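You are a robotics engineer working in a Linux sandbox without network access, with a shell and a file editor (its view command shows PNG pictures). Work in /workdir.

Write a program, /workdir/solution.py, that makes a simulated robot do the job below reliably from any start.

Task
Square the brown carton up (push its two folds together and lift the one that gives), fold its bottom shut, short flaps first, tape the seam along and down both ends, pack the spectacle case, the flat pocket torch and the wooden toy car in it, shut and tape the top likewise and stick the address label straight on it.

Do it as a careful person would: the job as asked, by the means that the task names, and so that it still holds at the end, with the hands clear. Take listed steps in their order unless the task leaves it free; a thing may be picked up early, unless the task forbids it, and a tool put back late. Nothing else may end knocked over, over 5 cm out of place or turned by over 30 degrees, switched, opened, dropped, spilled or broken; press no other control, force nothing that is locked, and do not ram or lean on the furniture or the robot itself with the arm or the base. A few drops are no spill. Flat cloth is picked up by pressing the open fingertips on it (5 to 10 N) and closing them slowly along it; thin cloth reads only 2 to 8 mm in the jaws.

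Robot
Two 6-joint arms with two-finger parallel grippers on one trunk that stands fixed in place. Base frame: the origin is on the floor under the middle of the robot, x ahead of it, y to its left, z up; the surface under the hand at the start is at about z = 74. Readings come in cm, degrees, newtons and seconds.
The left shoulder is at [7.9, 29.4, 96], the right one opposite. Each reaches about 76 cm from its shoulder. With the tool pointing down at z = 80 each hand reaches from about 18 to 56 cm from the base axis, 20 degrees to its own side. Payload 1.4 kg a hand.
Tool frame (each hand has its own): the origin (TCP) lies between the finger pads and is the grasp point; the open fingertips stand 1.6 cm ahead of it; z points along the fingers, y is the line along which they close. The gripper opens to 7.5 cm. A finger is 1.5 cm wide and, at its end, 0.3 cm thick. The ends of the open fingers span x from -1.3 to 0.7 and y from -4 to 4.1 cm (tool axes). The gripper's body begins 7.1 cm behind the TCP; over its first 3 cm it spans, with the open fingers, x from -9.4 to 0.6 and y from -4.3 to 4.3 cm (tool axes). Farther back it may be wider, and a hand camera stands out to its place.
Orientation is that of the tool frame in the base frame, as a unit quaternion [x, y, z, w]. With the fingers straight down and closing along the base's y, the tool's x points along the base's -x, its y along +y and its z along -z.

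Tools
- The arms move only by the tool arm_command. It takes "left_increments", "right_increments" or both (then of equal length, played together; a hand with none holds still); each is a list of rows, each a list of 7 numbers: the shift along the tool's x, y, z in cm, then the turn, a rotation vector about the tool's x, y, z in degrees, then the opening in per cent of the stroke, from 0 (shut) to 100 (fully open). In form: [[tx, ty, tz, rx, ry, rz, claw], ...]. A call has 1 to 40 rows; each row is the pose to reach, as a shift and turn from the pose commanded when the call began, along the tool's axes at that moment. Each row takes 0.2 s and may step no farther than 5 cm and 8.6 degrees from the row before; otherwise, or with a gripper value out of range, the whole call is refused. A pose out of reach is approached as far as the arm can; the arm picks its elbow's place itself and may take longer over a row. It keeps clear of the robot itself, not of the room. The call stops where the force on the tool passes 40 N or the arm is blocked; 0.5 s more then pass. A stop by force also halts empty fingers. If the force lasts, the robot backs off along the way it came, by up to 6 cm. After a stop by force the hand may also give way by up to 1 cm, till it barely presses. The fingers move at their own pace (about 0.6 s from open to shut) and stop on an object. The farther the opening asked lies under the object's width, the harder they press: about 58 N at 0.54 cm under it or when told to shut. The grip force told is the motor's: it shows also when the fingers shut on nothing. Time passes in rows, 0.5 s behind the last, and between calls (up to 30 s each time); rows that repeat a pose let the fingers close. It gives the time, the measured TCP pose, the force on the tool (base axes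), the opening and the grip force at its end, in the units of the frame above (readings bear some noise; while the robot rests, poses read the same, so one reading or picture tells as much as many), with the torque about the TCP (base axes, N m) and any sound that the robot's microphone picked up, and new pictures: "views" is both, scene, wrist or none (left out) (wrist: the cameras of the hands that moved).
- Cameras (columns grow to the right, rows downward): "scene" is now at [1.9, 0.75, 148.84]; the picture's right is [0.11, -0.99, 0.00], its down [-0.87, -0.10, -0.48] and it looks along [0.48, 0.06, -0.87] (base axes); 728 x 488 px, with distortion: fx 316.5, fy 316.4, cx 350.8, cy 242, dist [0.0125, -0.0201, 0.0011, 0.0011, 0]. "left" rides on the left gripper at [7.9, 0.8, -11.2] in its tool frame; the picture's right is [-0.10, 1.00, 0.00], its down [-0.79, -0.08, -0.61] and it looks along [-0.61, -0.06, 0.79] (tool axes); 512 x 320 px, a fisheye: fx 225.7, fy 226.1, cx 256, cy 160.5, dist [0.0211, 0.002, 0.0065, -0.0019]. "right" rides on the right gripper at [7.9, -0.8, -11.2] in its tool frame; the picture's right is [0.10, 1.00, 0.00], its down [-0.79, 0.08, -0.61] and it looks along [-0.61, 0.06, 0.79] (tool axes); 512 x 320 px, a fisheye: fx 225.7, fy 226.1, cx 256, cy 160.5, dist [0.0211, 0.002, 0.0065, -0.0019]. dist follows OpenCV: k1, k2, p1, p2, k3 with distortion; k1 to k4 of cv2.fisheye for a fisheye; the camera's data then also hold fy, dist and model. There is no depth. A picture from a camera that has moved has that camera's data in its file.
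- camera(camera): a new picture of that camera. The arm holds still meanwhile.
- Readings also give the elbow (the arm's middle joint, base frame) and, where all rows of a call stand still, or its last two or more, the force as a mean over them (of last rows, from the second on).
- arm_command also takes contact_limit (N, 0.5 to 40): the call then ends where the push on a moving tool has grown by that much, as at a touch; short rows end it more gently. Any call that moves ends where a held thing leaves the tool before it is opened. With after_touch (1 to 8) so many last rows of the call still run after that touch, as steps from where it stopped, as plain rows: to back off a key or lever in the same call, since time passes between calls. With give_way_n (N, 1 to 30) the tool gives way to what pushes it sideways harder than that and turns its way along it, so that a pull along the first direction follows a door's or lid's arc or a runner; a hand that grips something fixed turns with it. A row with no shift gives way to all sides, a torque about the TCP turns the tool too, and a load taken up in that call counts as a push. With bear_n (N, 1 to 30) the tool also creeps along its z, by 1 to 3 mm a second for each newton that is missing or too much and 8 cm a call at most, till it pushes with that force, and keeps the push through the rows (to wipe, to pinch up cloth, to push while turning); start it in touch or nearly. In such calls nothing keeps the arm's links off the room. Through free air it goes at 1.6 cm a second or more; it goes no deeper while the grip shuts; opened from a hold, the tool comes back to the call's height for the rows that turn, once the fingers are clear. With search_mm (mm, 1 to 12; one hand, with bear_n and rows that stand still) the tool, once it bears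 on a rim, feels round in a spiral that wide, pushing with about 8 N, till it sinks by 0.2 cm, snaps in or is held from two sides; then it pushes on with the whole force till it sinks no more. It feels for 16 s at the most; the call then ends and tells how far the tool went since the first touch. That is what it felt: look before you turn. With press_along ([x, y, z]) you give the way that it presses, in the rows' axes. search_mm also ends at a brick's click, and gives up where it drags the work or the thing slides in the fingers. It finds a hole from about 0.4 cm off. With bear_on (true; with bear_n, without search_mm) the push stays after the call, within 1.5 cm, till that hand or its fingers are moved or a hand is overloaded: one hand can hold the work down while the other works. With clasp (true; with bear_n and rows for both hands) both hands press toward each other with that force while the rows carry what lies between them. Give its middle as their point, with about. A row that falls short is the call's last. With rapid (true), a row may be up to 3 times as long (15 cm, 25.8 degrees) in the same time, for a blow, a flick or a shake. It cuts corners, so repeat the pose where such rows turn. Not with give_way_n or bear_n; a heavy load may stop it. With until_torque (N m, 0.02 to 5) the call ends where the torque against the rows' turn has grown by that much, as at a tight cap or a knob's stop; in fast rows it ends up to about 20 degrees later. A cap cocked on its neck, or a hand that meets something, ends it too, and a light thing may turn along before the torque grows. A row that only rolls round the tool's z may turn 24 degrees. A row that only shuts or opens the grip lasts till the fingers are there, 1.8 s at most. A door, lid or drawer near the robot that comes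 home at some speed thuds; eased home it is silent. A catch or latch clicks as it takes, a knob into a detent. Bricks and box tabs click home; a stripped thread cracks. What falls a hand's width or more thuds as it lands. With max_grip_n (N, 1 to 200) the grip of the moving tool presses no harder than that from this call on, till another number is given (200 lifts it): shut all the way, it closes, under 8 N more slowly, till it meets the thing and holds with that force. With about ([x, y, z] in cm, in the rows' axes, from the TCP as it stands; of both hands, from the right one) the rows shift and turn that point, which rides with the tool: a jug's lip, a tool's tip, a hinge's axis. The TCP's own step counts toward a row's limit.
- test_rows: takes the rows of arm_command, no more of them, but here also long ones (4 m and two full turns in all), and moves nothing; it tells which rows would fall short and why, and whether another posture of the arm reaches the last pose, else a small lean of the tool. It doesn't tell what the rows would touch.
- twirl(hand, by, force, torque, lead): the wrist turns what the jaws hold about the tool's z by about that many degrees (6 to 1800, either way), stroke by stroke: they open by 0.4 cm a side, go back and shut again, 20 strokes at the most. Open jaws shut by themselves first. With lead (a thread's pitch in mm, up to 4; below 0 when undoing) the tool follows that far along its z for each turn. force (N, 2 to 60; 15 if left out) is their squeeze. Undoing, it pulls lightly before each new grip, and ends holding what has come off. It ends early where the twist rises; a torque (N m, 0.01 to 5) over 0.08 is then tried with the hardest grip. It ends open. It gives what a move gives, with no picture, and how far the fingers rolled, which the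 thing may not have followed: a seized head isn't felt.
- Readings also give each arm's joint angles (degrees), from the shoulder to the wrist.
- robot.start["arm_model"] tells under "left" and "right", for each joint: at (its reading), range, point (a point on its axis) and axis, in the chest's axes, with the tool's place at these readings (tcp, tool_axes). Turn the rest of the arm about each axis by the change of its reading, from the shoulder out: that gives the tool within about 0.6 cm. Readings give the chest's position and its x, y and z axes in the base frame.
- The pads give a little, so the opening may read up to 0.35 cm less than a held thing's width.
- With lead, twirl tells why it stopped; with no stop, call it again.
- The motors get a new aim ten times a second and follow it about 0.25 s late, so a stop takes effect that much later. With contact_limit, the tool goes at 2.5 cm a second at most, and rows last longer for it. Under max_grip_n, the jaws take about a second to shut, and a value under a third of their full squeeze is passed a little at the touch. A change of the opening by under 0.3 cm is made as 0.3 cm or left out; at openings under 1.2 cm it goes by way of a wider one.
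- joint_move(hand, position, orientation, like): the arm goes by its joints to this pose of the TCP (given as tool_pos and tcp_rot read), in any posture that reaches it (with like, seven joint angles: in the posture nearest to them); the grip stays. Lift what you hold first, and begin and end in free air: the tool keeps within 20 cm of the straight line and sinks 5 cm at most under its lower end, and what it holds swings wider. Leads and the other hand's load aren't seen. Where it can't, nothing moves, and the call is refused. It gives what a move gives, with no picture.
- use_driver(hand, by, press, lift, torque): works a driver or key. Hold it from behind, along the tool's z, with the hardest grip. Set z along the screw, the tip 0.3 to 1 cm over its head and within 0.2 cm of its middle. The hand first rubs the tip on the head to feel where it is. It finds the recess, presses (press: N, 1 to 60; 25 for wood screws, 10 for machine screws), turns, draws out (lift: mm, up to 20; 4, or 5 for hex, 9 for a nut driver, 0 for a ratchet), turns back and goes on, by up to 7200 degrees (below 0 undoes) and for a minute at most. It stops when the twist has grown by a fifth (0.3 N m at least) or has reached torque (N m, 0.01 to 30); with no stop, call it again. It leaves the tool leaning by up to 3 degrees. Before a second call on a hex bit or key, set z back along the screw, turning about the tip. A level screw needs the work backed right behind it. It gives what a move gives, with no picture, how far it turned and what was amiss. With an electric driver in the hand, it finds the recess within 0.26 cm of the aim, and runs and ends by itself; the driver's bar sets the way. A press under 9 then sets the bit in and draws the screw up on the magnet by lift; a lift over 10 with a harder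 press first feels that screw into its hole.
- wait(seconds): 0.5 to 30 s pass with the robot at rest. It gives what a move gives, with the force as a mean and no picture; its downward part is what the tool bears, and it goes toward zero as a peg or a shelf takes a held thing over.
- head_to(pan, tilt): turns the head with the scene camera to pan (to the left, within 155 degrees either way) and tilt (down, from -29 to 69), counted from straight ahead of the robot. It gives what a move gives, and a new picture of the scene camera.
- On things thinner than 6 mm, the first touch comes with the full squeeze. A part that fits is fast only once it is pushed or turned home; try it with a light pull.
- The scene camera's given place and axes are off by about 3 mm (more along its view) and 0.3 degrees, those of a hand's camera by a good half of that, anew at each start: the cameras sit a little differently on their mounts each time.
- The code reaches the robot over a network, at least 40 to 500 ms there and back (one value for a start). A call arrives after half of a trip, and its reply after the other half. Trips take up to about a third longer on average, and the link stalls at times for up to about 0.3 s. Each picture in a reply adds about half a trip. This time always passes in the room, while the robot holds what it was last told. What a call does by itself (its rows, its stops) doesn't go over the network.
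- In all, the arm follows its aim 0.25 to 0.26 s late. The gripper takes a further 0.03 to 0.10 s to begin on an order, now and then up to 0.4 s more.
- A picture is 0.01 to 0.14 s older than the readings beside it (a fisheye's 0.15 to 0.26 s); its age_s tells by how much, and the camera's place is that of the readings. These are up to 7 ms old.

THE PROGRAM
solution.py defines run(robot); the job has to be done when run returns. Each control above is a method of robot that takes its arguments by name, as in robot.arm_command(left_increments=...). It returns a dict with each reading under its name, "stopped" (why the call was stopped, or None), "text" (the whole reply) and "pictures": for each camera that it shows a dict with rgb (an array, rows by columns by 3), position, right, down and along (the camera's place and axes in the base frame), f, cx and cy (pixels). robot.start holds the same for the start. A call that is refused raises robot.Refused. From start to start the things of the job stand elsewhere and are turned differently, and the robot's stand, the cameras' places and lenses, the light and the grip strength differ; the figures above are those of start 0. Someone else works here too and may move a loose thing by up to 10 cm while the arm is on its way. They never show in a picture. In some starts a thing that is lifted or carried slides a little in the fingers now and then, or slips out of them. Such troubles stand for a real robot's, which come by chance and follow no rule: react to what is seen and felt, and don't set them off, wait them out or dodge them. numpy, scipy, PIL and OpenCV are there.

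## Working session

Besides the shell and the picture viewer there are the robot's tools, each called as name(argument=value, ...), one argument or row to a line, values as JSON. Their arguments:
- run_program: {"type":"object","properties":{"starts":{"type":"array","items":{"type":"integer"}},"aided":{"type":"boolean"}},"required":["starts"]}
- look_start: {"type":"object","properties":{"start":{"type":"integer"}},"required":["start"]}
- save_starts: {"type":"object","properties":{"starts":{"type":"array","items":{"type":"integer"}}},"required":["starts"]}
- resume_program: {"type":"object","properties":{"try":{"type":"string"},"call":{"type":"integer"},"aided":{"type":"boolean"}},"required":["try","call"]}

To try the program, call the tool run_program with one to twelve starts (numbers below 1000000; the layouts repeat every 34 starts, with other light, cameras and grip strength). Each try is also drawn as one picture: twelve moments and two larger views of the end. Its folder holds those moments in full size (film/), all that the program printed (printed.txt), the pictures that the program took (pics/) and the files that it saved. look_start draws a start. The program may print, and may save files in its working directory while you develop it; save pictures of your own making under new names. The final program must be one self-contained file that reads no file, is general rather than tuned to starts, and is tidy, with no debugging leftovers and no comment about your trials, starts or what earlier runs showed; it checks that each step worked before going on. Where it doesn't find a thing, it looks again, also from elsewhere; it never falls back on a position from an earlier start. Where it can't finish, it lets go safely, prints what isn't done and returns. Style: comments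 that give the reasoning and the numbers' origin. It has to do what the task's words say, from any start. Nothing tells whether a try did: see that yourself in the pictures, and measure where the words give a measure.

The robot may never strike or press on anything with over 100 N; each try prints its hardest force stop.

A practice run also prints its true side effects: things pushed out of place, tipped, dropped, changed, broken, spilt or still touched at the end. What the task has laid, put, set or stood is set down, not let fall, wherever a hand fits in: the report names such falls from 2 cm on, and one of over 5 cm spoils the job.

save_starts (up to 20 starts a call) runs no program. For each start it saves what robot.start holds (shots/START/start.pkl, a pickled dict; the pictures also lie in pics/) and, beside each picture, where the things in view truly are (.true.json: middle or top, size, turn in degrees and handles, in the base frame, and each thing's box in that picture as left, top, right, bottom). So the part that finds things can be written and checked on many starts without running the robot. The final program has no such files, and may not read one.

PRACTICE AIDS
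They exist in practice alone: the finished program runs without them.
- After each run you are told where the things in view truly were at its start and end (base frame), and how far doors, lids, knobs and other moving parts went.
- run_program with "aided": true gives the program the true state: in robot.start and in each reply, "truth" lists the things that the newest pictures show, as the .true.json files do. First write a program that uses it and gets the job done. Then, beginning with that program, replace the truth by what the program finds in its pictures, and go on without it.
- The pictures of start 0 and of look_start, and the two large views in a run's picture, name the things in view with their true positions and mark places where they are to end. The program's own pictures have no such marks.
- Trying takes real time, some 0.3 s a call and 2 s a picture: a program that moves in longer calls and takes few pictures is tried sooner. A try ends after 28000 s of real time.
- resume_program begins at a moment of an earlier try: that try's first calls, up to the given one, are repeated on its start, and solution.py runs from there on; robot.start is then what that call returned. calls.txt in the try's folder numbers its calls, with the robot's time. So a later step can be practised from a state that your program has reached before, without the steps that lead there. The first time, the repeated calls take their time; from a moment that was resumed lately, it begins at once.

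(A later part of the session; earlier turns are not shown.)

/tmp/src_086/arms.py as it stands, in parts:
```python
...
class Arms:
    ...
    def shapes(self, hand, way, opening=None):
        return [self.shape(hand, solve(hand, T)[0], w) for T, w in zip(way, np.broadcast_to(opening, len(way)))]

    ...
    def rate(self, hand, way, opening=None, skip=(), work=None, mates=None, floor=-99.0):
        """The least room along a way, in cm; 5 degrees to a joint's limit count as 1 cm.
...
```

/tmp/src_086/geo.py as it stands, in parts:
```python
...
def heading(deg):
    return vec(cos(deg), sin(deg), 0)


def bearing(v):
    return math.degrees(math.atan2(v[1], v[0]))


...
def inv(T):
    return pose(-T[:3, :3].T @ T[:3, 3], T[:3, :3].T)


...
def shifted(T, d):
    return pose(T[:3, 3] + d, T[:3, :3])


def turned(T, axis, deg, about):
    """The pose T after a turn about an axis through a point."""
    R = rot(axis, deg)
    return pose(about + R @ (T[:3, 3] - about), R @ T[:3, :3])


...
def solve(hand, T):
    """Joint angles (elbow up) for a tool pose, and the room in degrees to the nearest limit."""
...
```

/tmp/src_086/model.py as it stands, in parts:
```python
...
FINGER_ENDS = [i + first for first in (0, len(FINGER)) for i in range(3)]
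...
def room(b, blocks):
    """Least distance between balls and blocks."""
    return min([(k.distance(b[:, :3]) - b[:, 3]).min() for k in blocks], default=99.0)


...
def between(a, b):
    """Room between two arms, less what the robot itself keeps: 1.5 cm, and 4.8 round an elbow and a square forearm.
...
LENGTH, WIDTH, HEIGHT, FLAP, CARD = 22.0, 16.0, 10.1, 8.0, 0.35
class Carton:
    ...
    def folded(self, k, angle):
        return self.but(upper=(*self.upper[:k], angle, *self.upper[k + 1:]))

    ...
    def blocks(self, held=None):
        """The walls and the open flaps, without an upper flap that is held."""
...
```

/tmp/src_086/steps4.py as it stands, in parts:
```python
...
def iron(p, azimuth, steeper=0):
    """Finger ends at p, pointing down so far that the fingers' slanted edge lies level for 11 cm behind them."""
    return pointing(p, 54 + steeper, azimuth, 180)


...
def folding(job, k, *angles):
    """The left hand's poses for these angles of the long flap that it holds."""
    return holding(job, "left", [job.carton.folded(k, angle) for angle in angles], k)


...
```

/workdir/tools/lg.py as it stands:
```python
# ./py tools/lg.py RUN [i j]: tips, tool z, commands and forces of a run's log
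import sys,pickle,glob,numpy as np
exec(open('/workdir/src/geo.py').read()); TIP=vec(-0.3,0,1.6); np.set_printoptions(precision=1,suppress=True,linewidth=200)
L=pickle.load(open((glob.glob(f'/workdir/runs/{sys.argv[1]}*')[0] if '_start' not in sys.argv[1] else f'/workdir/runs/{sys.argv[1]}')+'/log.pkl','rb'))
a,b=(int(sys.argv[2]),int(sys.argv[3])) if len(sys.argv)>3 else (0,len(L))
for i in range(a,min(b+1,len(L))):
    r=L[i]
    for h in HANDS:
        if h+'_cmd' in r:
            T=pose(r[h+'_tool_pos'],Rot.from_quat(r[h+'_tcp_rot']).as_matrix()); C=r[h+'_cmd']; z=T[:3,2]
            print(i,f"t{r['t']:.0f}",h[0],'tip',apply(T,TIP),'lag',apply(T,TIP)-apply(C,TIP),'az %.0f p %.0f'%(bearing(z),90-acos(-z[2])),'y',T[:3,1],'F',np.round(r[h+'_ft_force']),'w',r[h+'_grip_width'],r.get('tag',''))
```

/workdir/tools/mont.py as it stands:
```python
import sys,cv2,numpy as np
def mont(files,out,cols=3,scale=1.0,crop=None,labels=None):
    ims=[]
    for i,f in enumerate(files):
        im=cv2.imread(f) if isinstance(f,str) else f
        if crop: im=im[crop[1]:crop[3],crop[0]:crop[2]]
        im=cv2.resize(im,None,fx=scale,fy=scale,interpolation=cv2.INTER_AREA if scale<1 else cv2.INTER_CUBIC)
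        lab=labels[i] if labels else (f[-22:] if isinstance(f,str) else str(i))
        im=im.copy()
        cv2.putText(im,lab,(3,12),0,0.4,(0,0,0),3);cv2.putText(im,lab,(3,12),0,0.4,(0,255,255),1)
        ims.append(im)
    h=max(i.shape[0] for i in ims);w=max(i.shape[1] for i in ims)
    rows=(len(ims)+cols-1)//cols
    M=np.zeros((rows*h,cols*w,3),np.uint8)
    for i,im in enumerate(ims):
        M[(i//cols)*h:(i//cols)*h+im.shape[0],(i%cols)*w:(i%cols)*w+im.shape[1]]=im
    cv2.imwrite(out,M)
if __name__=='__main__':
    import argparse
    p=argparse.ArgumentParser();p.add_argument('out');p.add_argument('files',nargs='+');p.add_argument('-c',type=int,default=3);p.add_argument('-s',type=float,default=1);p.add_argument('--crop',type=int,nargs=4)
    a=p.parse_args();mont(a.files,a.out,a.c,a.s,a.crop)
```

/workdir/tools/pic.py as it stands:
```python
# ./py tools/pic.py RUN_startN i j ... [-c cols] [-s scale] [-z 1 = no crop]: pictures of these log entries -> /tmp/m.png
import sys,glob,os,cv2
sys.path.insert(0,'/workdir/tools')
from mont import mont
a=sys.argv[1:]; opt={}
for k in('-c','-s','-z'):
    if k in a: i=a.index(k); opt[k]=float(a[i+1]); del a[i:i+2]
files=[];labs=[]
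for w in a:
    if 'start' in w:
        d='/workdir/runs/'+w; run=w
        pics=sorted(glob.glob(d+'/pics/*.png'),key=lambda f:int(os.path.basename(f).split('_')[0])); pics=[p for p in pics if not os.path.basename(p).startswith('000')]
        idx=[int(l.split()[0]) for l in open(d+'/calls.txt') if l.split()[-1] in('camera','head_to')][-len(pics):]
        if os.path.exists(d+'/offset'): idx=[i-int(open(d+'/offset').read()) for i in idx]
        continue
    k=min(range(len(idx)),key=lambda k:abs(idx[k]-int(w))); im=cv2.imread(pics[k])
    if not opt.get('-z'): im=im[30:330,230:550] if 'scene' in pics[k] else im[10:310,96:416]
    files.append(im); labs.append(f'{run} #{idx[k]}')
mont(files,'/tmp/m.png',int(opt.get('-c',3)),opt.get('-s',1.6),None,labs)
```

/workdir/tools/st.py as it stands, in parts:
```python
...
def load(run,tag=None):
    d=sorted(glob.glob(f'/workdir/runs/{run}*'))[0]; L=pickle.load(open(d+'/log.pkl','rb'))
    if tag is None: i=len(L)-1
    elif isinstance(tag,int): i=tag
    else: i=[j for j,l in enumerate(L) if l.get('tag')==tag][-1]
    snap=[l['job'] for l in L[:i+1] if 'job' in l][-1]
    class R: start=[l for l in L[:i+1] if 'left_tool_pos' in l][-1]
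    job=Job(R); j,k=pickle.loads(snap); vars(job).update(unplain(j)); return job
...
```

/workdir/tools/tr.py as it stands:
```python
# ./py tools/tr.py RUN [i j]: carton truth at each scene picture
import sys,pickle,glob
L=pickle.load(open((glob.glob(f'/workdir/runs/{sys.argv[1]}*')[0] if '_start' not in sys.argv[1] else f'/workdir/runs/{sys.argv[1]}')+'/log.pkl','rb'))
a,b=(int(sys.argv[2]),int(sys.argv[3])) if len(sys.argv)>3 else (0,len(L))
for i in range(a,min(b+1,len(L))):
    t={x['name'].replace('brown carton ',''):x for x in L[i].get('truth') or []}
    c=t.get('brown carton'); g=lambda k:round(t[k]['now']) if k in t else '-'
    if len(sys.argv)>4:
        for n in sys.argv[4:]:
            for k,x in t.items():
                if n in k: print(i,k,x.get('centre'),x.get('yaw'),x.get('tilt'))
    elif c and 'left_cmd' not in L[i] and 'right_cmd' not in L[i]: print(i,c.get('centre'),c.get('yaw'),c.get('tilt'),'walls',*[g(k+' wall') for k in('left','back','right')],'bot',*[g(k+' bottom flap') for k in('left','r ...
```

```bash
cd /workdir; ./py tools/lg.py 086_start190 59 110 | cut -c1-125; sed -n 70,100p runs/086_start190/printed.txt | cut -c1-250
```

```text
59 t104 r tip [  9.4 -54.3 102.2] lag [-0.1  0.  -0.1] az -81 p 80 y [1.  0.1 0. ] F [ 0.  1. -0.] w 0.0 
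60 t114 l tip [ 35.1 -17.4  85. ] lag [-0.   0.   0.1] az -70 p 12 y [ 0.4 -0.1  0.9] F [-1.  0.  1.] w 7.5 
61 t114 l tip [ 35.1 -17.4  85. ] lag [-0.   0.1  0.1] az -70 p 12 y [ 0.4 -0.1  0.9] F [0. 2. 2.] w 7.5 
63 t116 l tip [ 40.8 -18.2  84.9] lag [0.1 0.1 0.2] az -70 p 12 y [ 0.4 -0.1  0.9] F [-2.  1.  0.] w 7.5 
64 t118 l tip [ 40.8 -18.2  85. ] lag [0.1 0.  0.2] az -70 p 12 y [ 0.4 -0.1  0.9] F [-1.  1.  1.] w 3.8 
65 t119 l tip [ 40.3 -18.2  87.1] lag [-0.   0.1 -0.2] az -71 p 12 y [ 0.4 -0.1  0.9] F [ 1. -1. -2.] w 3.8 
66 t120 l tip [ 40.3 -18.1  87.2] lag [ 0.   0.1 -0.2] az -71 p 12 y [ 0.4 -0.1  0.9] F [ 2. -1. -0.] w 3.17 
67 t122 l tip [ 40.3 -18.1  87.2] lag [ 0.   0.1 -0.1] az -71 p 12 y [ 0.4 -0.1  0.9] F [ 0.  0. -1.] w 7.5 
68 t123 l tip [ 34.9 -17.4  84.5] lag [-0.2  0.  -0.4] az -70 p 13 y [ 0.4 -0.1  0.9] F [ 1. -1. -2.] w 7.5 
70 t125 l tip [ 36.6 -16.5  83.8] lag [-0.1 -0.   0.1] az -63 p 14 y [ 0.4 -0.   0.9] F [-0.  1.  1.] w 7.5 
71 t126 l tip [ 36.6 -16.5  83.8] lag [-0.1 -0.   0.1] az -63 p 14 y [ 0.4 -0.   0.9] F [-1.  0.  2.] w 7.5 
73 t128 l tip [ 42.3 -16.8  83.6] lag [-0.   0.1  0.1] az -62 p 14 y [ 0.4 -0.   0.9] F [0. 1. 1.] w 7.5 
74 t129 l tip [ 42.3 -16.9  83.7] lag [0.  0.1 0.2] az -62 p 14 y [ 0.4 -0.   0.9] F [-0. -0. -0.] w 3.8 
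75 t130 l tip [ 41.8 -16.9  85.9] lag [-0.1  0.  -0.3] az -63 p 14 y [ 0.4 -0.   0.9] F [ 1. -2. -3.] w 3.8 
76 t132 l tip [ 41.8 -16.9  85.9] lag [-0.1  0.  -0.3] az -63 p 14 y [ 0.4 -0.   0.9] F [-0. -0. -0.] w 3.4 
77 t133 l tip [ 41.9 -16.8  85.9] lag [-0.1  0.1 -0.3] az -63 p 14 y [ 0.4 -0.   0.9] F [ 0. -0. -0.] w 7.5 
78 t135 l tip [ 36.5 -16.5  83.4] lag [-0.1  0.  -0.3] az -63 p 14 y [ 0.4 -0.   0.9] F [ 1. -1. -1.] w 7.5 
80 t137 l tip [ 36.3 -15.6  83.8] lag [ 0.1 -0.   0.1] az -64 p 19 y [ 0.6 -0.   0.8] F [-0. -2. -2.] w 7.5 
81 t138 l tip [ 36.4 -15.6  83.8] lag [0.1 0.  0. ] az -64 p 19 y [ 0.6 -0.   0.8] F [ 0. -2. -1.] w 7.5 
83 t140 l tip [ 42.1 -15.9  84. ] lag [-0.1  0.1  0.3] az -64 p 19 y [ 0.6 -0.   0.8] F [-2.  2.  2.] w 7.5 
84 t141 l tip [ 42.2 -16.1  84.2] lag [-0.   0.   0.5] az -65 p 19 y [ 0.6 -0.   0.8] F [1. 1. 1.] w 3.61 
85 t142 l tip [ 42.  -15.9  87.2] lag [0.  0.1 0. ] az -64 p 19 y [ 0.6 -0.   0.8] F [ 2. -1. -3.] w 3.59 
86 t144 l tip [ 42.  -15.9  87.2] lag [0.1 0.1 0. ] az -64 p 19 y [ 0.6 -0.   0.8] F [-0. -0.  0.] w 3.36 
87 t145 l tip [ 41.9 -16.   87.2] lag [-0.   0.1  0. ] az -64 p 20 y [ 0.6 -0.   0.8] F [ 2. -1. -1.] w 7.5 
88 t147 l tip [ 36.3 -15.5  83.6] lag [ 0.1  0.1 -0.1] az -64 p 20 y [ 0.6 -0.1  0.8] F [ 1. -2. -1.] w 7.5 
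90 t149 l tip [ 33.3 -17.7  84.5] lag [0.1 0.1 0. ] az -70 p 17 y [ 0.6 -0.1  0.8] F [-0.  0.  1.] w 7.5 
91 t150 l tip [ 33.3 -17.7  84.5] lag [0.1 0.1 0. ] az -70 p 17 y [ 0.6 -0.1  0.8] F [-1.  0.  1.] w 7.5 
93 t152 l tip [ 39.1 -18.3  84.7] lag [-0.   0.2  0.3] az -70 p 16 y [ 0.6 -0.   0.8] F [-2.  2.  1.] w 7.5 
95 t154 l tip [ 39.1 -18.5  84.5] lag [ 0.  -0.   0.1] az -70 p 17 y [ 0.6 -0.1  0.8] F [-2.  2.  1.] w 3.67 
96 t155 l tip [ 39.  -18.3  87.6] lag [ 0.1  0.1 -0.4] az -70 p 17 y [ 0.6 -0.1  0.8] F [ 0.  0. -2.] w 3.65 
97 t156 l tip [ 39.  -18.4  87.8] lag [ 0.1 -0.  -0.1] az -71 p 17 y [ 0.6 -0.1  0.8] F [ 0. -0. -2.] w 3.46 
98 t158 l tip [ 39.  -18.4  87.8] lag [ 0.1  0.  -0.2] az -71 p 17 y [ 0.6 -0.1  0.8] F [ 0.  0. -2.] w 7.46 
99 t159 l tip [ 33.  -17.8  84.2] lag [-0.2 -0.  -0.3] az -70 p 17 y [ 0.6 -0.1  0.8] F [ 2. -1. -2.] w 7.46 
101 t162 l tip [ 34.  -16.8  84.7] lag [ 0.1 -0.   0. ] az -70 p 11 y [ 0.4 -0.   0.9] F [-0. -0.  2.] w 7.46 
102 t162 l tip [ 34.  -16.8  84.7] lag [ 0.1  0.  -0. ] az -70 p 11 y [ 0.4 -0.   0.9] F [1. 0. 1.] w 7.46 
104 t164 l tip [ 39.5 -17.2  84.8] lag [ 0.1 -0.1  0.1] az -70 p 10 y [ 0.4 -0.   0.9] F [-1.  2.  1.] w 7.46 
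105 t166 l tip [ 39.5 -17.2  84.8] lag [ 0.  -0.1  0.1] az -71 p 10 y [ 0.4 -0.   0.9] F [0. 1. 1.] w 3.76 
106 t167 l tip [ 39.  -17.3  87.2] lag [-0.1 -0.1 -0.1] az -71 p 10 y [ 0.4 -0.   0.9] F [ 2. -1. -2.] w 3.78 
107 t172 l tip [ 39.  -17.3  87.1] lag [-0.1 -0.1 -0.2] az -71 p 10 y [ 0.4 -0.   0.9] F [ 0. -1. -1.] w 3.3 
108 t174 l tip [ 39.1 -17.3  87.3] lag [ 0.  -0.1 -0. ] az -71 p 10 y [ 0.4 -0.   0.9] F [ 1. -1. -1.] w 7.5 
109 t176 l tip [ 33.9 -16.9  84.4] lag [-0.  -0.1 -0.3] az -71 p 11 y [ 0.4 -0.   0.9] F [ 1. -1. -3.] w 7.5 
  plan -0.1 hold the short flaps (8, 0, 3) r mate@1=0.1
#264 t519 r [ 47.2 -28.   97.7] e [1.3 0.1 5.5] 8 F [-1. -0.  2.] w 0.0 stopped in row 12 (right hand): the force on the tool passed its limit at 45 N (the readin stopped in row 12 (right hand): the force on the tool passed its limit at 45 N (the rea
Trouble: a move was stopped in row 12 (right hand): the force on the tool passed its limit at 45 N (the readings are from after the stop); the commanded pose is now the measured one
   at #264  ['shut_end:2446', 'shut_far_flap:2415', 'hold_short_flaps:2270']
   seen [ 48.4 -23.   87. ] -51 90 moved [2.4 0. ] err [ 0.6  0.3 -0. ] 1 true shear [] tilt 90
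== take_stock #273 t540 cpu41
== slide_to #273 t540 cpu41
   seen [ 48.3 -22.9  87. ] -51 90 moved [-0.1  0. ] err [ 0.4  0.3 -0. ] 1 true shear [93.7] tilt 90
   seen [ 49. -24.  87.] -49 90 moved [ 0.7 -1. ] err [ 1.3 -1.1 -0.2] 1 true shear [85.0] tilt 90
   seen [ 46.4 -23.6  87. ] -58 90 moved [ 0.4 -0.6] err [ 1.5 -1.7 -0.2] 0 true shear [82.3] tilt 90
== spread_near_flap #289 t568 cpu42
   seen [ 46.7 -23.6  87. ] -57 90 moved [0.3 0.1] err [ 1.6 -1.6 -0.2] 1 true shear [83.8] tilt 90
#294 t584 r [ 46.8 -28.8  98. ] e [1.7 0.1 5.3] 10 F [-5.  4.  9.] w 0.04 stopped in row 13 (right hand): the force on the tool passed its limit at 42 N (the readin stopped in row 13 (right hand): the force on the tool passed its limit at 42 N (the r
Trouble: a move was stopped in row 13 (right hand): the force on the tool passed its limit at 42 N (the readings are from after the stop); the commanded pose is now the measured one
   at #294  ['shut_end:2446', 'shut_far_flap:2415', 'hold_short_flaps:2270']
   seen [ 49.4 -23.8  87. ] -51 90 moved [ 3.4 -0.8] err [ 0.7 -0.1 -0. ] -1 true shear [] tilt 90
== take_stock #304 t604 cpu44
   seen [ 49.5 -23.9  87. ] -51 90 moved [ 0.1 -0.1] err [ 0.7 -0.1 -0. ] -1 true shear [91.6] tilt 90
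   clasp 2.1 lacking 8.2 nearer 0.0 give 0.09
   clasp 2.1 lacking -4.8 nearer 0.7 give 0.09
   seen [ 46.7 -23.3  87. ] -58 90 moved [ 0.7 -0.3] err [ 0.8 -0.2 -0. ] 0 true shear [91.5] tilt 90
== slide_to #314 t628 cpu45
   seen [ 46.7 -23.3  87. ] -58 90 moved [-0. -0.] err [ 0.8 -0.2 -0. ] 0 true shear [91.5] tilt 90
   seen [ 47.5 -24.   87. ] -55 90 moved [ 0.8 -0.7] err [ 1.4 -1.3 -0.2] 1 true shear [85.1] tilt 90
   seen [ 46.3 -23.5  87. ] -56 90 moved [ 0.3 -0.5] err [ 1.8 -2.  -0.2] 2 true shear [81.7] tilt 90
== spread_near_flap #331 t665 cpu47
   seen [ 46.5 -23.3  87. ] -59 90 moved [0.2 0.2] err [ 1.3 -1.3 -0. ] 0 true shear [83.8] tilt 90
#336 t682 r [ 46.6 -29.   97.9] e [ 1.7 -0.4  5.9] 10 F [-5.  3.  8.] w 0.04 stopped in row 13 (right hand): the force on the tool passed its limit at 48 N (the readin stopped in row 13 (right hand): the force on the tool passed its limit at 48 N (th
Trouble: a move was stopped in row 13 (right hand): the force on the tool passed its limit at 48 N (the readings are from after the stop); the commanded pose is now the measured one
   at #336  ['shut_end:2446', 'shut_far_flap:2415', 'hold_short_flaps:2270']
   seen [ 49.3 -24.5  87. ] -53 90 moved [ 3.3 -1.5] err [ 0.8 -0.1 -0. ] 0 true shear [] tilt 90
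```

```bash
cd /workdir; ./py tools/lg.py 086_start190 254 272 | cut -c1-125; ./py tools/tr.py 086_start190 240 340 | cut -c1-110; sed -n 101,140p runs/086_start190/printed.txt | cut -c1-150; ./py tools/pic.py 086_start190 261 273 -c 2 -s 1.6
```

```text
254 t492 l tip [ 48.8 -12.5  98.5] lag [0.1 0.  0. ] az -57 p 0 y [ 0.8  0.5 -0. ] F [0. 0. 2.] w 5.46 
255 t494 l tip [ 48.7 -12.5  98.5] lag [-0.  -0.1  0. ] az -57 p -0 y [ 0.8  0.5 -0. ] F [-2.  2.  1.] w 0.27 
256 t498 r tip [ 42.3 -36.8  96.3] lag [0.3 0.  0.5] az -9 p 43 y [0.7 0.4 0.6] F [-1.  1.  6.] w 0.25 
257 t499 r tip [ 43.4 -36.1  96.7] lag [ 0.2 -0.1  0.1] az -30 p 56 y [0.8 0.5 0.3] F [-1.  2. -1.] w 0.25 
258 t501 r tip [ 43.4 -36.2  96.7] lag [ 0.2 -0.1  0.1] az -31 p 56 y [0.8 0.5 0.3] F [ 0. -0. -0.] w 3.46 
259 t502 r tip [ 41.9 -37.  101.7] lag [ 0.  -0.  -0.2] az -31 p 56 y [0.8 0.5 0.3] F [ 1.  0. -0.] w 3.46 spread_near_flap
261 t503 l tip [ 48.6 -12.7  98.6] lag [0.  0.  0.1] az -57 p -0 y [ 0.8  0.5 -0. ] F [ 1. -0.  2.] w 0.27 
263 t516 r tip [ 45.7 -27.4 103. ] lag [-0.2 -0.1 -0. ] az -49 p 54 y [-0.8 -0.7 -0. ] F [ 0. -0.  0.] w 0.0 
264 t519 r tip [ 47.8 -28.6  96.3] lag [1.5 0.  5.6] az -48 p 50 y [-0.7 -0.7  0. ] F [-1. -0.  2.] w 0.0 
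265 t520 l tip [ 49.4 -12.2  98.5] lag [0.8 0.6 0.1] az -53 p -0 y [ 0.8  0.6 -0. ] F [0. 0. 1.] w 1.97 
266 t522 l tip [46.6 -7.5 99.7] lag [ 0.4  0.3 -0.3] az -50 p 0 y [ 0.8  0.6 -0.1] F [ 1. -1. -1.] w 1.97 
267 t523 l tip [ 43.3  -3.2 101.1] lag [ 0.3  0.  -0.2] az -48 p 1 y [ 0.7  0.7 -0.1] F [ 2. -1. -0.] w 1.97 
268 t529 l tip [  6.8  53.  102. ] lag [-2.6 -1.4 -0.4] az 95 p 81 y [-1.   0.1  0. ] F [-0. -1. -1.] w 1.97 
269 t530 l tip [  9.2  54.1 102.3] lag [-0.2 -0.2 -0.1] az 85 p 80 y [-1.   0.1  0. ] F [-1. -2. -2.] w 1.97 
270 t532 r tip [ 45.2 -25.8 101. ] lag [-0.1  0.1 -0.6] az -47 p 52 y [-0.7 -0.7 -0. ] F [-0. -1. -0.] w 0.0 
271 t540 r tip [  9.4 -54.6 101.8] lag [-0.  -0.2 -0.6] az -87 p 81 y [ 1.   0.2 -0. ] F [-0. -1. -0.] w 0.0 
241 [38.6, -28.8, 87.1] -47.0 90 walls 88 92 88 bot 89 45 -2 -5 top - 1 0 2 
243 [38.3, -28.3, 87.1] -46.0 90 walls 87 93 87 bot 51 45 -2 -5 top -1 - 0 2 
246 [38.3, -28.3, 87.1] -46.0 90 walls 87 93 87 bot 51 45 -2 -5 top - 1 0 2 
249 [38.2, -28.6, 87.2] -44.0 90 walls 89 91 89 bot 51 45 2 -5 top - 1 0 1 
253 [38.2, -27.0, 87.4] -56.0 91 walls 89 91 89 bot 51 45 2 -5 top - 1 0 1 
260 [38.6, -26.8, 87.1] -57.0 90 walls 90 90 90 bot 51 45 -15 -2 top -1 - -1 1 
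262 [38.6, -26.8, 87.2] -57.0 90 walls 90 90 90 bot 51 45 -15 -2 top -1 - -1 1 
272 [41.5, -28.3, 87.1] -52.0 90 walls - - - bot - - -15 - top - - - - 
273 [41.5, -28.3, 87.1] -52.0 90 walls - - - bot - - -15 - top - - - - slide_to
276 [41.5, -28.3, 87.1] -52.0 90 walls 94 86 94 bot 51 45 -15 -5 top - 1 0 1 
279 [41.5, -28.2, 87.2] -50.0 90 walls 85 95 85 bot 51 45 -15 -5 top - 1 0 1 
283 [38.0, -26.3, 87.2] -58.0 90 walls 82 98 82 bot 51 45 -15 -5 top -1 1 0 - 
290 [38.2, -26.4, 87.2] -58.0 90 walls 84 96 84 bot 51 45 -15 -3 top -1 - -1 1 
292 [38.3, -26.3, 87.2] -57.0 90 walls 86 94 86 bot 51 44 -15 -2 top -1 - 0 1 
303 [42.4, -28.9, 87.1] -50.0 90 walls - - - bot - - -15 - top - - - - 
304 [42.4, -28.9, 87.1] -50.0 90 walls - - - bot - - -15 - top - - - - take_stock
308 [42.4, -28.9, 87.1] -50.0 90 walls 92 88 92 bot 51 45 -15 - top -1 1 0 1 
314 [39.0, -27.5, 87.1] -58.0 90 walls 92 88 92 bot 51 45 -15 -5 top -1 1 0 - slide_to
318 [39.0, -27.5, 87.1] -58.0 90 walls 92 88 92 bot 51 45 -15 -5 top - 1 0 1 
321 [39.3, -27.4, 87.2] -56.0 90 walls 85 95 85 bot 51 45 -16 -5 top - 1 0 1 
325 [37.7, -26.1, 87.2] -58.0 90 walls 82 98 82 bot 51 45 -16 -5 top -1 1 0 - 
332 [38.2, -26.3, 87.1] -59.0 90 walls 84 96 84 bot 51 44 -16 -3 top -1 - 0 1 
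334 [38.4, -26.3, 87.2] -57.0 90 walls 84 96 84 bot 51 44 -16 -2 top -1 - 0 1 
== take_stock #346 t702 cpu48
   seen [ 49.3 -24.5  87. ] -53 90 moved [-0. -0.] err [ 0.8 -0.1 -0. ] 0 true shear [91.8] tilt 90
   clasp 1.8 lacking 8.3 nearer 0.0 give 0.09
   clasp 1.8 lacking -5.1 nearer 0.7 give 0.09
   seen [ 46.6 -23.5  87. ] -57 90 moved [ 0.6 -0.5] err [ 0.6  0.1 -0. ] 0 true shear [93.2] tilt 90
== slide_to #356 t725 cpu49
   seen [ 46.5 -23.4  87. ] -57 90 moved [-0.   0.1] err [ 0.6  0.2 -0. ] 0 true shear [93.2] tilt 90
   seen [ 46.7 -23.6  87. ] -56 90 moved [ 0.2 -0.2] err [ 0.8 -0.3 -0.2] 0 true shear [90.4] tilt 90
   seen [ 46.5 -23.7  87. ] -56 90 moved [ 0.5 -0.7] err [ 1.2 -1.1 -0. ] 1 true shear [85.7] tilt 90
== spread_near_flap #373 t765 cpu51
   seen [ 46.7 -23.5  87. ] -57 90 moved [0.2 0.2] err [ 1.1 -1.1 -0. ] 0 true shear [86.1] tilt 90
== hold_short_flaps #378 t781 cpu52
   seen [54.9 -9.6 87. ] -111 90 moved [ 8.9 13.4] err [ 4.6 -3.9 11.8] -10 true shear [] tilt 6
== bend_long_flap #388 t818 cpu53
   seen [ 54.  -10.6  87. ] -105 90 moved [-0.9 -1.1] err [ 4.  -4.1 11.8] -4 true shear [79.4] tilt 6
   seen [ 54.3 -10.2  87. ] -116 90 moved [0.3 0.4] err [ 3.8 -5.2 11.8] -15 true shear [79.4] tilt 6
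   seen [ 54.2 -10.5  87. ] -112 90 moved [-0.1 -0.3] err [ 3.9 -5.  11.8] -11 true shear [79.4] tilt 6
   clasp 1.0 lacking 9.5 nearer 0.0 give 0.13
   clasp 1.0 lacking 7.1 nearer 0.7 give 0.13
   clasp 1.0 lacking 6.6 nearer 1.4 give 0.13
   clasp 1.0 lacking 6.4 nearer 2.1 give 0.13
   clasp 1.0 lacking 4.1 nearer 2.8 give 0.13
   carton not seen
Trouble: lost sight of the carton
   at #413  ['shut_end:2448', 'iron_long_flaps:2289', 'to_bench:2104', 'slide_to:2097', 'see_again:1810']
   carton not seen
Trouble: lost sight of the carton
   at #421  ['take_stock:3131', 'see_again:1810']
== moved tape gun #435 t921 cpu61
== return_gun #436 t921 cpu61
Not done: fold the bottom shut; tape the bottom; turn the carton over; pack the goods; fold the top shut; tape the top; stick the label on
== done #436 t921 cpu61
                                                                                                                                                      
```

View /tmp/m.png

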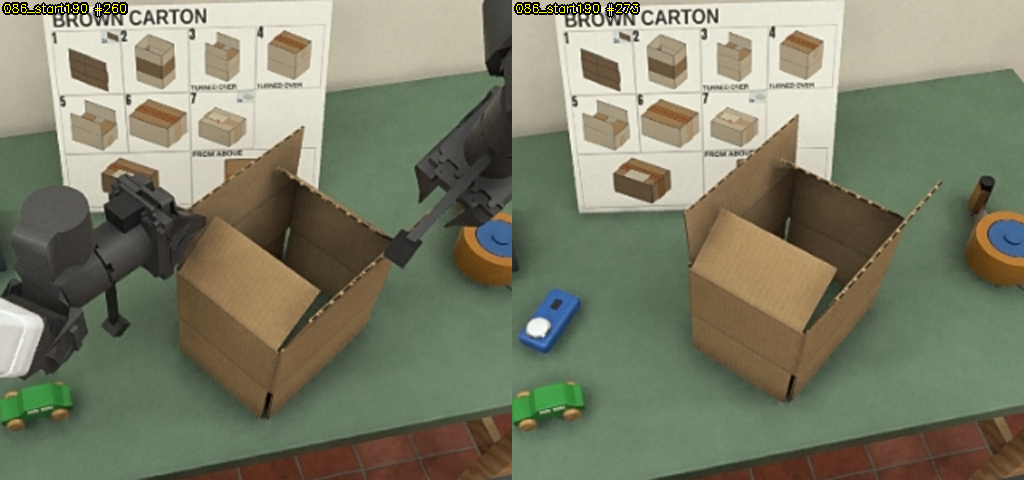

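```bash
cd /workdir; grep -h "hold the short" /tmp/dry_all.txt | sed 's/^ *//' | sort | uniq -c | sort -rn | head -20; grep -h "hold the short" runs/08[2-6]_start*/printed.txt | sort | uniq -c; grep -l "hold_short_flaps:" runs/0[78]*/printed.txt; cat > /tmp/a.py <<'E'
exec(open('/workdir/tools/st.py').read())
job=load('086_start190',263)
c=job.carton; print(c.middle,bearing(c.seam),c.upper)
T=job.aim['left']; print((inv(c.T)@T).round(2))
level = c.middle + (HEIGHT / 2 - 0.1) * Z
def way(swing, lean, aside):
    edge = level - aside * c.across
    forward = heading(bearing(c.seam) + swing)
    T = turned(iron(edge + 5.6 * forward, bearing(forward)), c.seam, lean, edge)
    return [shifted(T, up * Z - back * forward) for up, back in ((11, 2), (5.5, 2), (3.7, 0), (0, 0))]
work = [c.blocks()] + [c.folded(0, 120).folded(2, 120).folded(1, a).blocks() for a in (0, 0, 20)]
mates=job.shapes("left", folding(job, 1, 32) * 4)
for ch in itertools.product((0,8,16),(0,10,20),(0,1,2,3)):
    w=way(*ch); bs=job.shapes('right',w,0)
    print(ch,'rate %.1f'%job.rate('right',w,opening=0,skip=['carton'],work=work,mates=mates),'mate',[round(between(b,m),1) for b,m in zip(bs,mates)],'work',[round(room(np.delete(b,FINGER_ENDS,0),k),1) for b,k in zip(bs,work)],'q',min(round(solve('right',T)[1]) for T in w))
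E
./py /tmp/a.py
```

```text
      1 hold the short flaps r q5@2 => 9:-0.1 9:-0.1 
      1   plan -0.0 hold the short flaps (8, 0, 3) r mate@1=0.1
      1   plan -0.0 hold the short flaps (8, 0, 3) r mate@3=0.1
      3   plan -0.1 hold the short flaps (8, 0, 3) r mate@1=0.1
      2   plan -0.1 hold the short flaps (8, 0, 3) r mate@3=0.1
      2   plan -0.2 hold the short flaps (0, 10, 3) r mate@1=0.0
      1   plan -0.2 hold the short flaps (8, 0, 3) r mate@1=0.0
      1   plan -0.2 hold the short flaps (8, 10, 2) r mate@1=0.2
      1   plan -0.4 hold the short flaps (0, 10, 3) r mate@1=-0.1
      1   plan -0.5 hold the short flaps (8, 20, 2) r mate@1=0.1
      2   plan -0.6 hold the short flaps (16, 10, 2) r work10/ball36@3=-0.1
      4   plan -0.8 hold the short flaps (0, 20, 3) r work10/ball30@3=-0.4
      1   plan -0.8 hold the short flaps (0, 20, 3) r work7/ball30@3=-0.4
      1   plan -0.8 hold the short flaps (8, 10, 3) r work10/ball36@3=-0.5
      1   plan -0.8 hold the short flaps (8, 10, 3) r work7/ball36@3=-0.5
      1   plan -2.6 hold the short flaps (8, 20, 3) r work10/ball36@3=-2.0
      1   plan 0.9 hold the short flaps (0, 20, 2) r mate@1=1.3
runs/079_start8/printed.txt
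runs/086_start190/printed.txt
[ 46. -23.  87.] -57.00000000000001 (65.55, 0, 50.16, -17.1)
[[ 0.  -0.   1.  -8.8]
 [ 0.   1.   0.   7.8]
 [-1.   0.   0.  11.1]
 [ 0.   0.   0.   1. ]]
(0, 0, 0) rate -6.1 mate [np.float64(1.8), np.float64(-1.5), np.float64(-1.5), np.float64(-1.5)] work [np.float64(5.9), np.float64(3.6), np.float64(3.5), np.float64(0.8)] q 13
(0, 0, 1) rate -4.8 mate [np.float64(1.8), np.float64(-1.2), np.float64(-0.8), np.float64(-1.2)] work [np.float64(5.9), np.float64(4.5), np.float64(4.4), np.float64(1.8)] q 14
(0, 0, 2) rate -3.2 mate [np.float64(1.7), np.float64(-0.8), np.float64(0.0), np.float64(-0.7)] work [np.float64(5.9), np.float64(3.9), np.float64(3.4), np.float64(2.3)] q 13
(0, 0, 3) rate -1.7 mate [np.float64(1.8), np.float64(-0.2), np.float64(0.9), np.float64(-0.4)] work [np.float64(5.9), np.float64(3.0), np.float64(2.5), np.float64(1.4)] q 13
(0, 10, 0) rate -4.3 mate [np.float64(1.9), np.float64(-1.1), np.float64(-0.8), np.float64(-0.7)] work [np.float64(5.7), np.float64(4.3), np.float64(4.1), np.float64(2.1)] q 14
(0, 10, 1) rate -2.7 mate [np.float64(1.9), np.float64(-0.7), np.float64(-0.1), np.float64(-0.4)] work [np.float64(5.7), np.float64(4.2), np.float64(3.7), np.float64(2.4)] q 13
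(0, 10, 2) rate -1.0 mate [np.float64(1.9), np.float64(-0.3), np.float64(0.8), np.float64(0.1)] work [np.float64(5.7), np.float64(3.3), np.float64(2.7), np.float64(1.6)] q 13
(0, 10, 3) rate 0.1 mate [np.float64(2.1), np.float64(0.1), np.float64(1.4), np.float64(0.6)] work [np.float64(5.7), np.float64(2.3), np.float64(1.8), np.float64(0.7)] q 13
(0, 20, 0) rate -2.1 mate [np.float64(2.1), np.float64(-0.5), np.float64(-0.1), np.float64(-0.3)] work [np.float64(5.5), np.float64(4.5), np.float64(3.9), np.float64(2.2)] q 14
(0, 20, 1) rate -1.1 mate [np.float64(2.0), np.float64(-0.3), np.float64(0.7), np.float64(0.5)] work [np.float64(5.5), np.float64(3.5), np.float64(3.0), np.float64(1.8)] q 14
(0, 20, 2) rate -0.2 mate [np.float64(2.2), np.float64(-0.0), np.float64(1.2), np.float64(1.3)] work [np.float64(5.5), np.float64(2.6), np.float64(2.0), np.float64(0.8)] q 13
(0, 20, 3) rate -0.4 mate [np.float64(2.4), np.float64(0.4), np.float64(1.9), np.float64(1.9)] work [np.float64(4.9), np.float64(1.7), np.float64(1.1), np.float64(-0.1)] q 13
(8, 0, 0) rate -5.5 mate [np.float64(1.5), np.float64(-1.4), np.float64(-1.0), np.float64(-1.1)] work [np.float64(5.9), np.float64(4.7), np.float64(4.2), np.float64(0.9)] q 4
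(8, 0, 1) rate -3.5 mate [np.float64(1.4), np.float64(-0.9), np.float64(-0.1), np.float64(-0.6)] work [np.float64(5.9), np.float64(3.8), np.float64(3.5), np.float64(1.9)] q 4
(8, 0, 2) rate -1.5 mate [np.float64(1.5), np.float64(-0.4), np.float64(0.7), np.float64(-0.3)] work [np.float64(5.9), np.float64(2.8), np.float64(2.6), np.float64(1.5)] q 3
(8, 0, 3) rate 0.1 mate [np.float64(1.8), np.float64(0.1), np.float64(1.3), np.float64(0.2)] work [np.float64(5.7), np.float64(1.9), np.float64(1.6), np.float64(0.5)] q 3
(8, 10, 0) rate -3.6 mate [np.float64(1.5), np.float64(-0.9), np.float64(-0.3), np.float64(-0.3)] work [np.float64(5.6), np.float64(4.0), np.float64(3.8), np.float64(2.3)] q 4
(8, 10, 1) rate -2.2 mate [np.float64(1.6), np.float64(-0.5), np.float64(0.5), np.float64(0.2)] work [np.float64(5.6), np.float64(3.1), np.float64(2.8), np.float64(1.7)] q 4
(8, 10, 2) rate -0.6 mate [np.float64(1.8), np.float64(-0.1), np.float64(1.1), np.float64(0.8)] work [np.float64(5.5), np.float64(2.1), np.float64(1.9), np.float64(0.8)] q 3
(8, 10, 3) rate -0.5 mate [np.float64(2.1), np.float64(0.5), np.float64(1.8), np.float64(1.4)] work [np.float64(5.0), np.float64(1.2), np.float64(0.9), np.float64(-0.2)] q 3
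(8, 20, 0) rate -2.5 mate [np.float64(1.6), np.float64(-0.6), np.float64(0.3), np.float64(0.5)] work [np.float64(5.3), np.float64(3.4), np.float64(3.1), np.float64(2.1)] q 4
(8, 20, 1) rate -1.2 mate [np.float64(1.8), np.float64(-0.3), np.float64(0.8), np.float64(1.4)] work [np.float64(5.2), np.float64(2.5), np.float64(2.2), np.float64(1.1)] q 4
(8, 20, 2) rate 0.2 mate [np.float64(2.1), np.float64(0.2), np.float64(1.5), np.float64(2.1)] work [np.float64(4.6), np.float64(1.5), np.float64(1.2), np.float64(0.2)] q 4
(8, 20, 3) rate -2.0 mate [np.float64(2.3), np.float64(0.9), np.float64(2.3), np.float64(2.3)] work [np.float64(4.1), np.float64(0.5), np.float64(0.3), np.float64(-0.8)] q 3
(16, 0, 0) rate -4.8 mate [np.float64(1.3), np.float64(-0.8), np.float64(-0.1), np.float64(-0.3)] work [np.float64(5.8), np.float64(3.7), np.float64(3.7), np.float64(1.0)] q -6
(16, 0, 1) rate -5.1 mate [np.float64(1.4), np.float64(-0.4), np.float64(0.5), np.float64(-0.0)] work [np.float64(5.8), np.float64(2.8), np.float64(2.7), np.float64(1.7)] q -6
(16, 0, 2) rate -5.4 mate [np.float64(1.7), np.float64(0.1), np.float64(1.2), np.float64(0.4)] work [np.float64(5.8), np.float64(1.8), np.float64(1.8), np.float64(0.7)] q -7
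(16, 0, 3) rate -5.7 mate [np.float64(1.9), np.float64(0.9), np.float64(1.9), np.float64(1.0)] work [np.float64(5.0), np.float64(0.9), np.float64(0.8), np.float64(-0.3)] q -7
(16, 10, 0) rate -4.6 mate [np.float64(1.4), np.float64(-0.6), np.float64(0.3), np.float64(0.5)] work [np.float64(5.4), np.float64(3.0), np.float64(3.0), np.float64(1.9)] q -6
(16, 10, 1) rate -4.9 mate [np.float64(1.6), np.float64(-0.1), np.float64(0.9), np.float64(1.0)] work [np.float64(5.3), np.float64(2.0), np.float64(2.0), np.float64(0.9)] q -6
(16, 10, 2) rate -5.2 mate [np.float64(1.9), np.float64(0.5), np.float64(1.6), np.float64(1.7)] work [np.float64(4.9), np.float64(1.0), np.float64(1.0), np.float64(-0.0)] q -7
(16, 10, 3) rate -5.6 mate [np.float64(2.2), np.float64(1.3), np.float64(2.4), np.float64(2.4)] work [np.float64(4.5), np.float64(0.1), np.float64(0.1), np.float64(-1.0)] q -7
(16, 20, 0) rate -4.0 mate [np.float64(1.5), np.float64(-0.3), np.float64(0.6), np.float64(1.5)] work [np.float64(4.9), np.float64(2.3), np.float64(2.3), np.float64(1.0)] q -5
(16, 20, 1) rate -4.3 mate [np.float64(1.8), np.float64(0.3), np.float64(1.3), np.float64(2.4)] work [np.float64(4.3), np.float64(1.4), np.float64(1.4), np.float64(0.2)] q -5
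(16, 20, 2) rate -4.6 mate [np.float64(2.1), np.float64(1.0), np.float64(2.1), np.float64(2.6)] work [np.float64(3.8), np.float64(0.4), np.float64(0.4), np.float64(-0.7)] q -6
(16, 20, 3) rate -5.0 mate [np.float64(2.4), np.float64(1.8), np.float64(3.0), np.float64(3.0)] work [np.float64(3.5), np.float64(-0.5), np.float64(-0.5), np.float64(-1.5)] q -6
```

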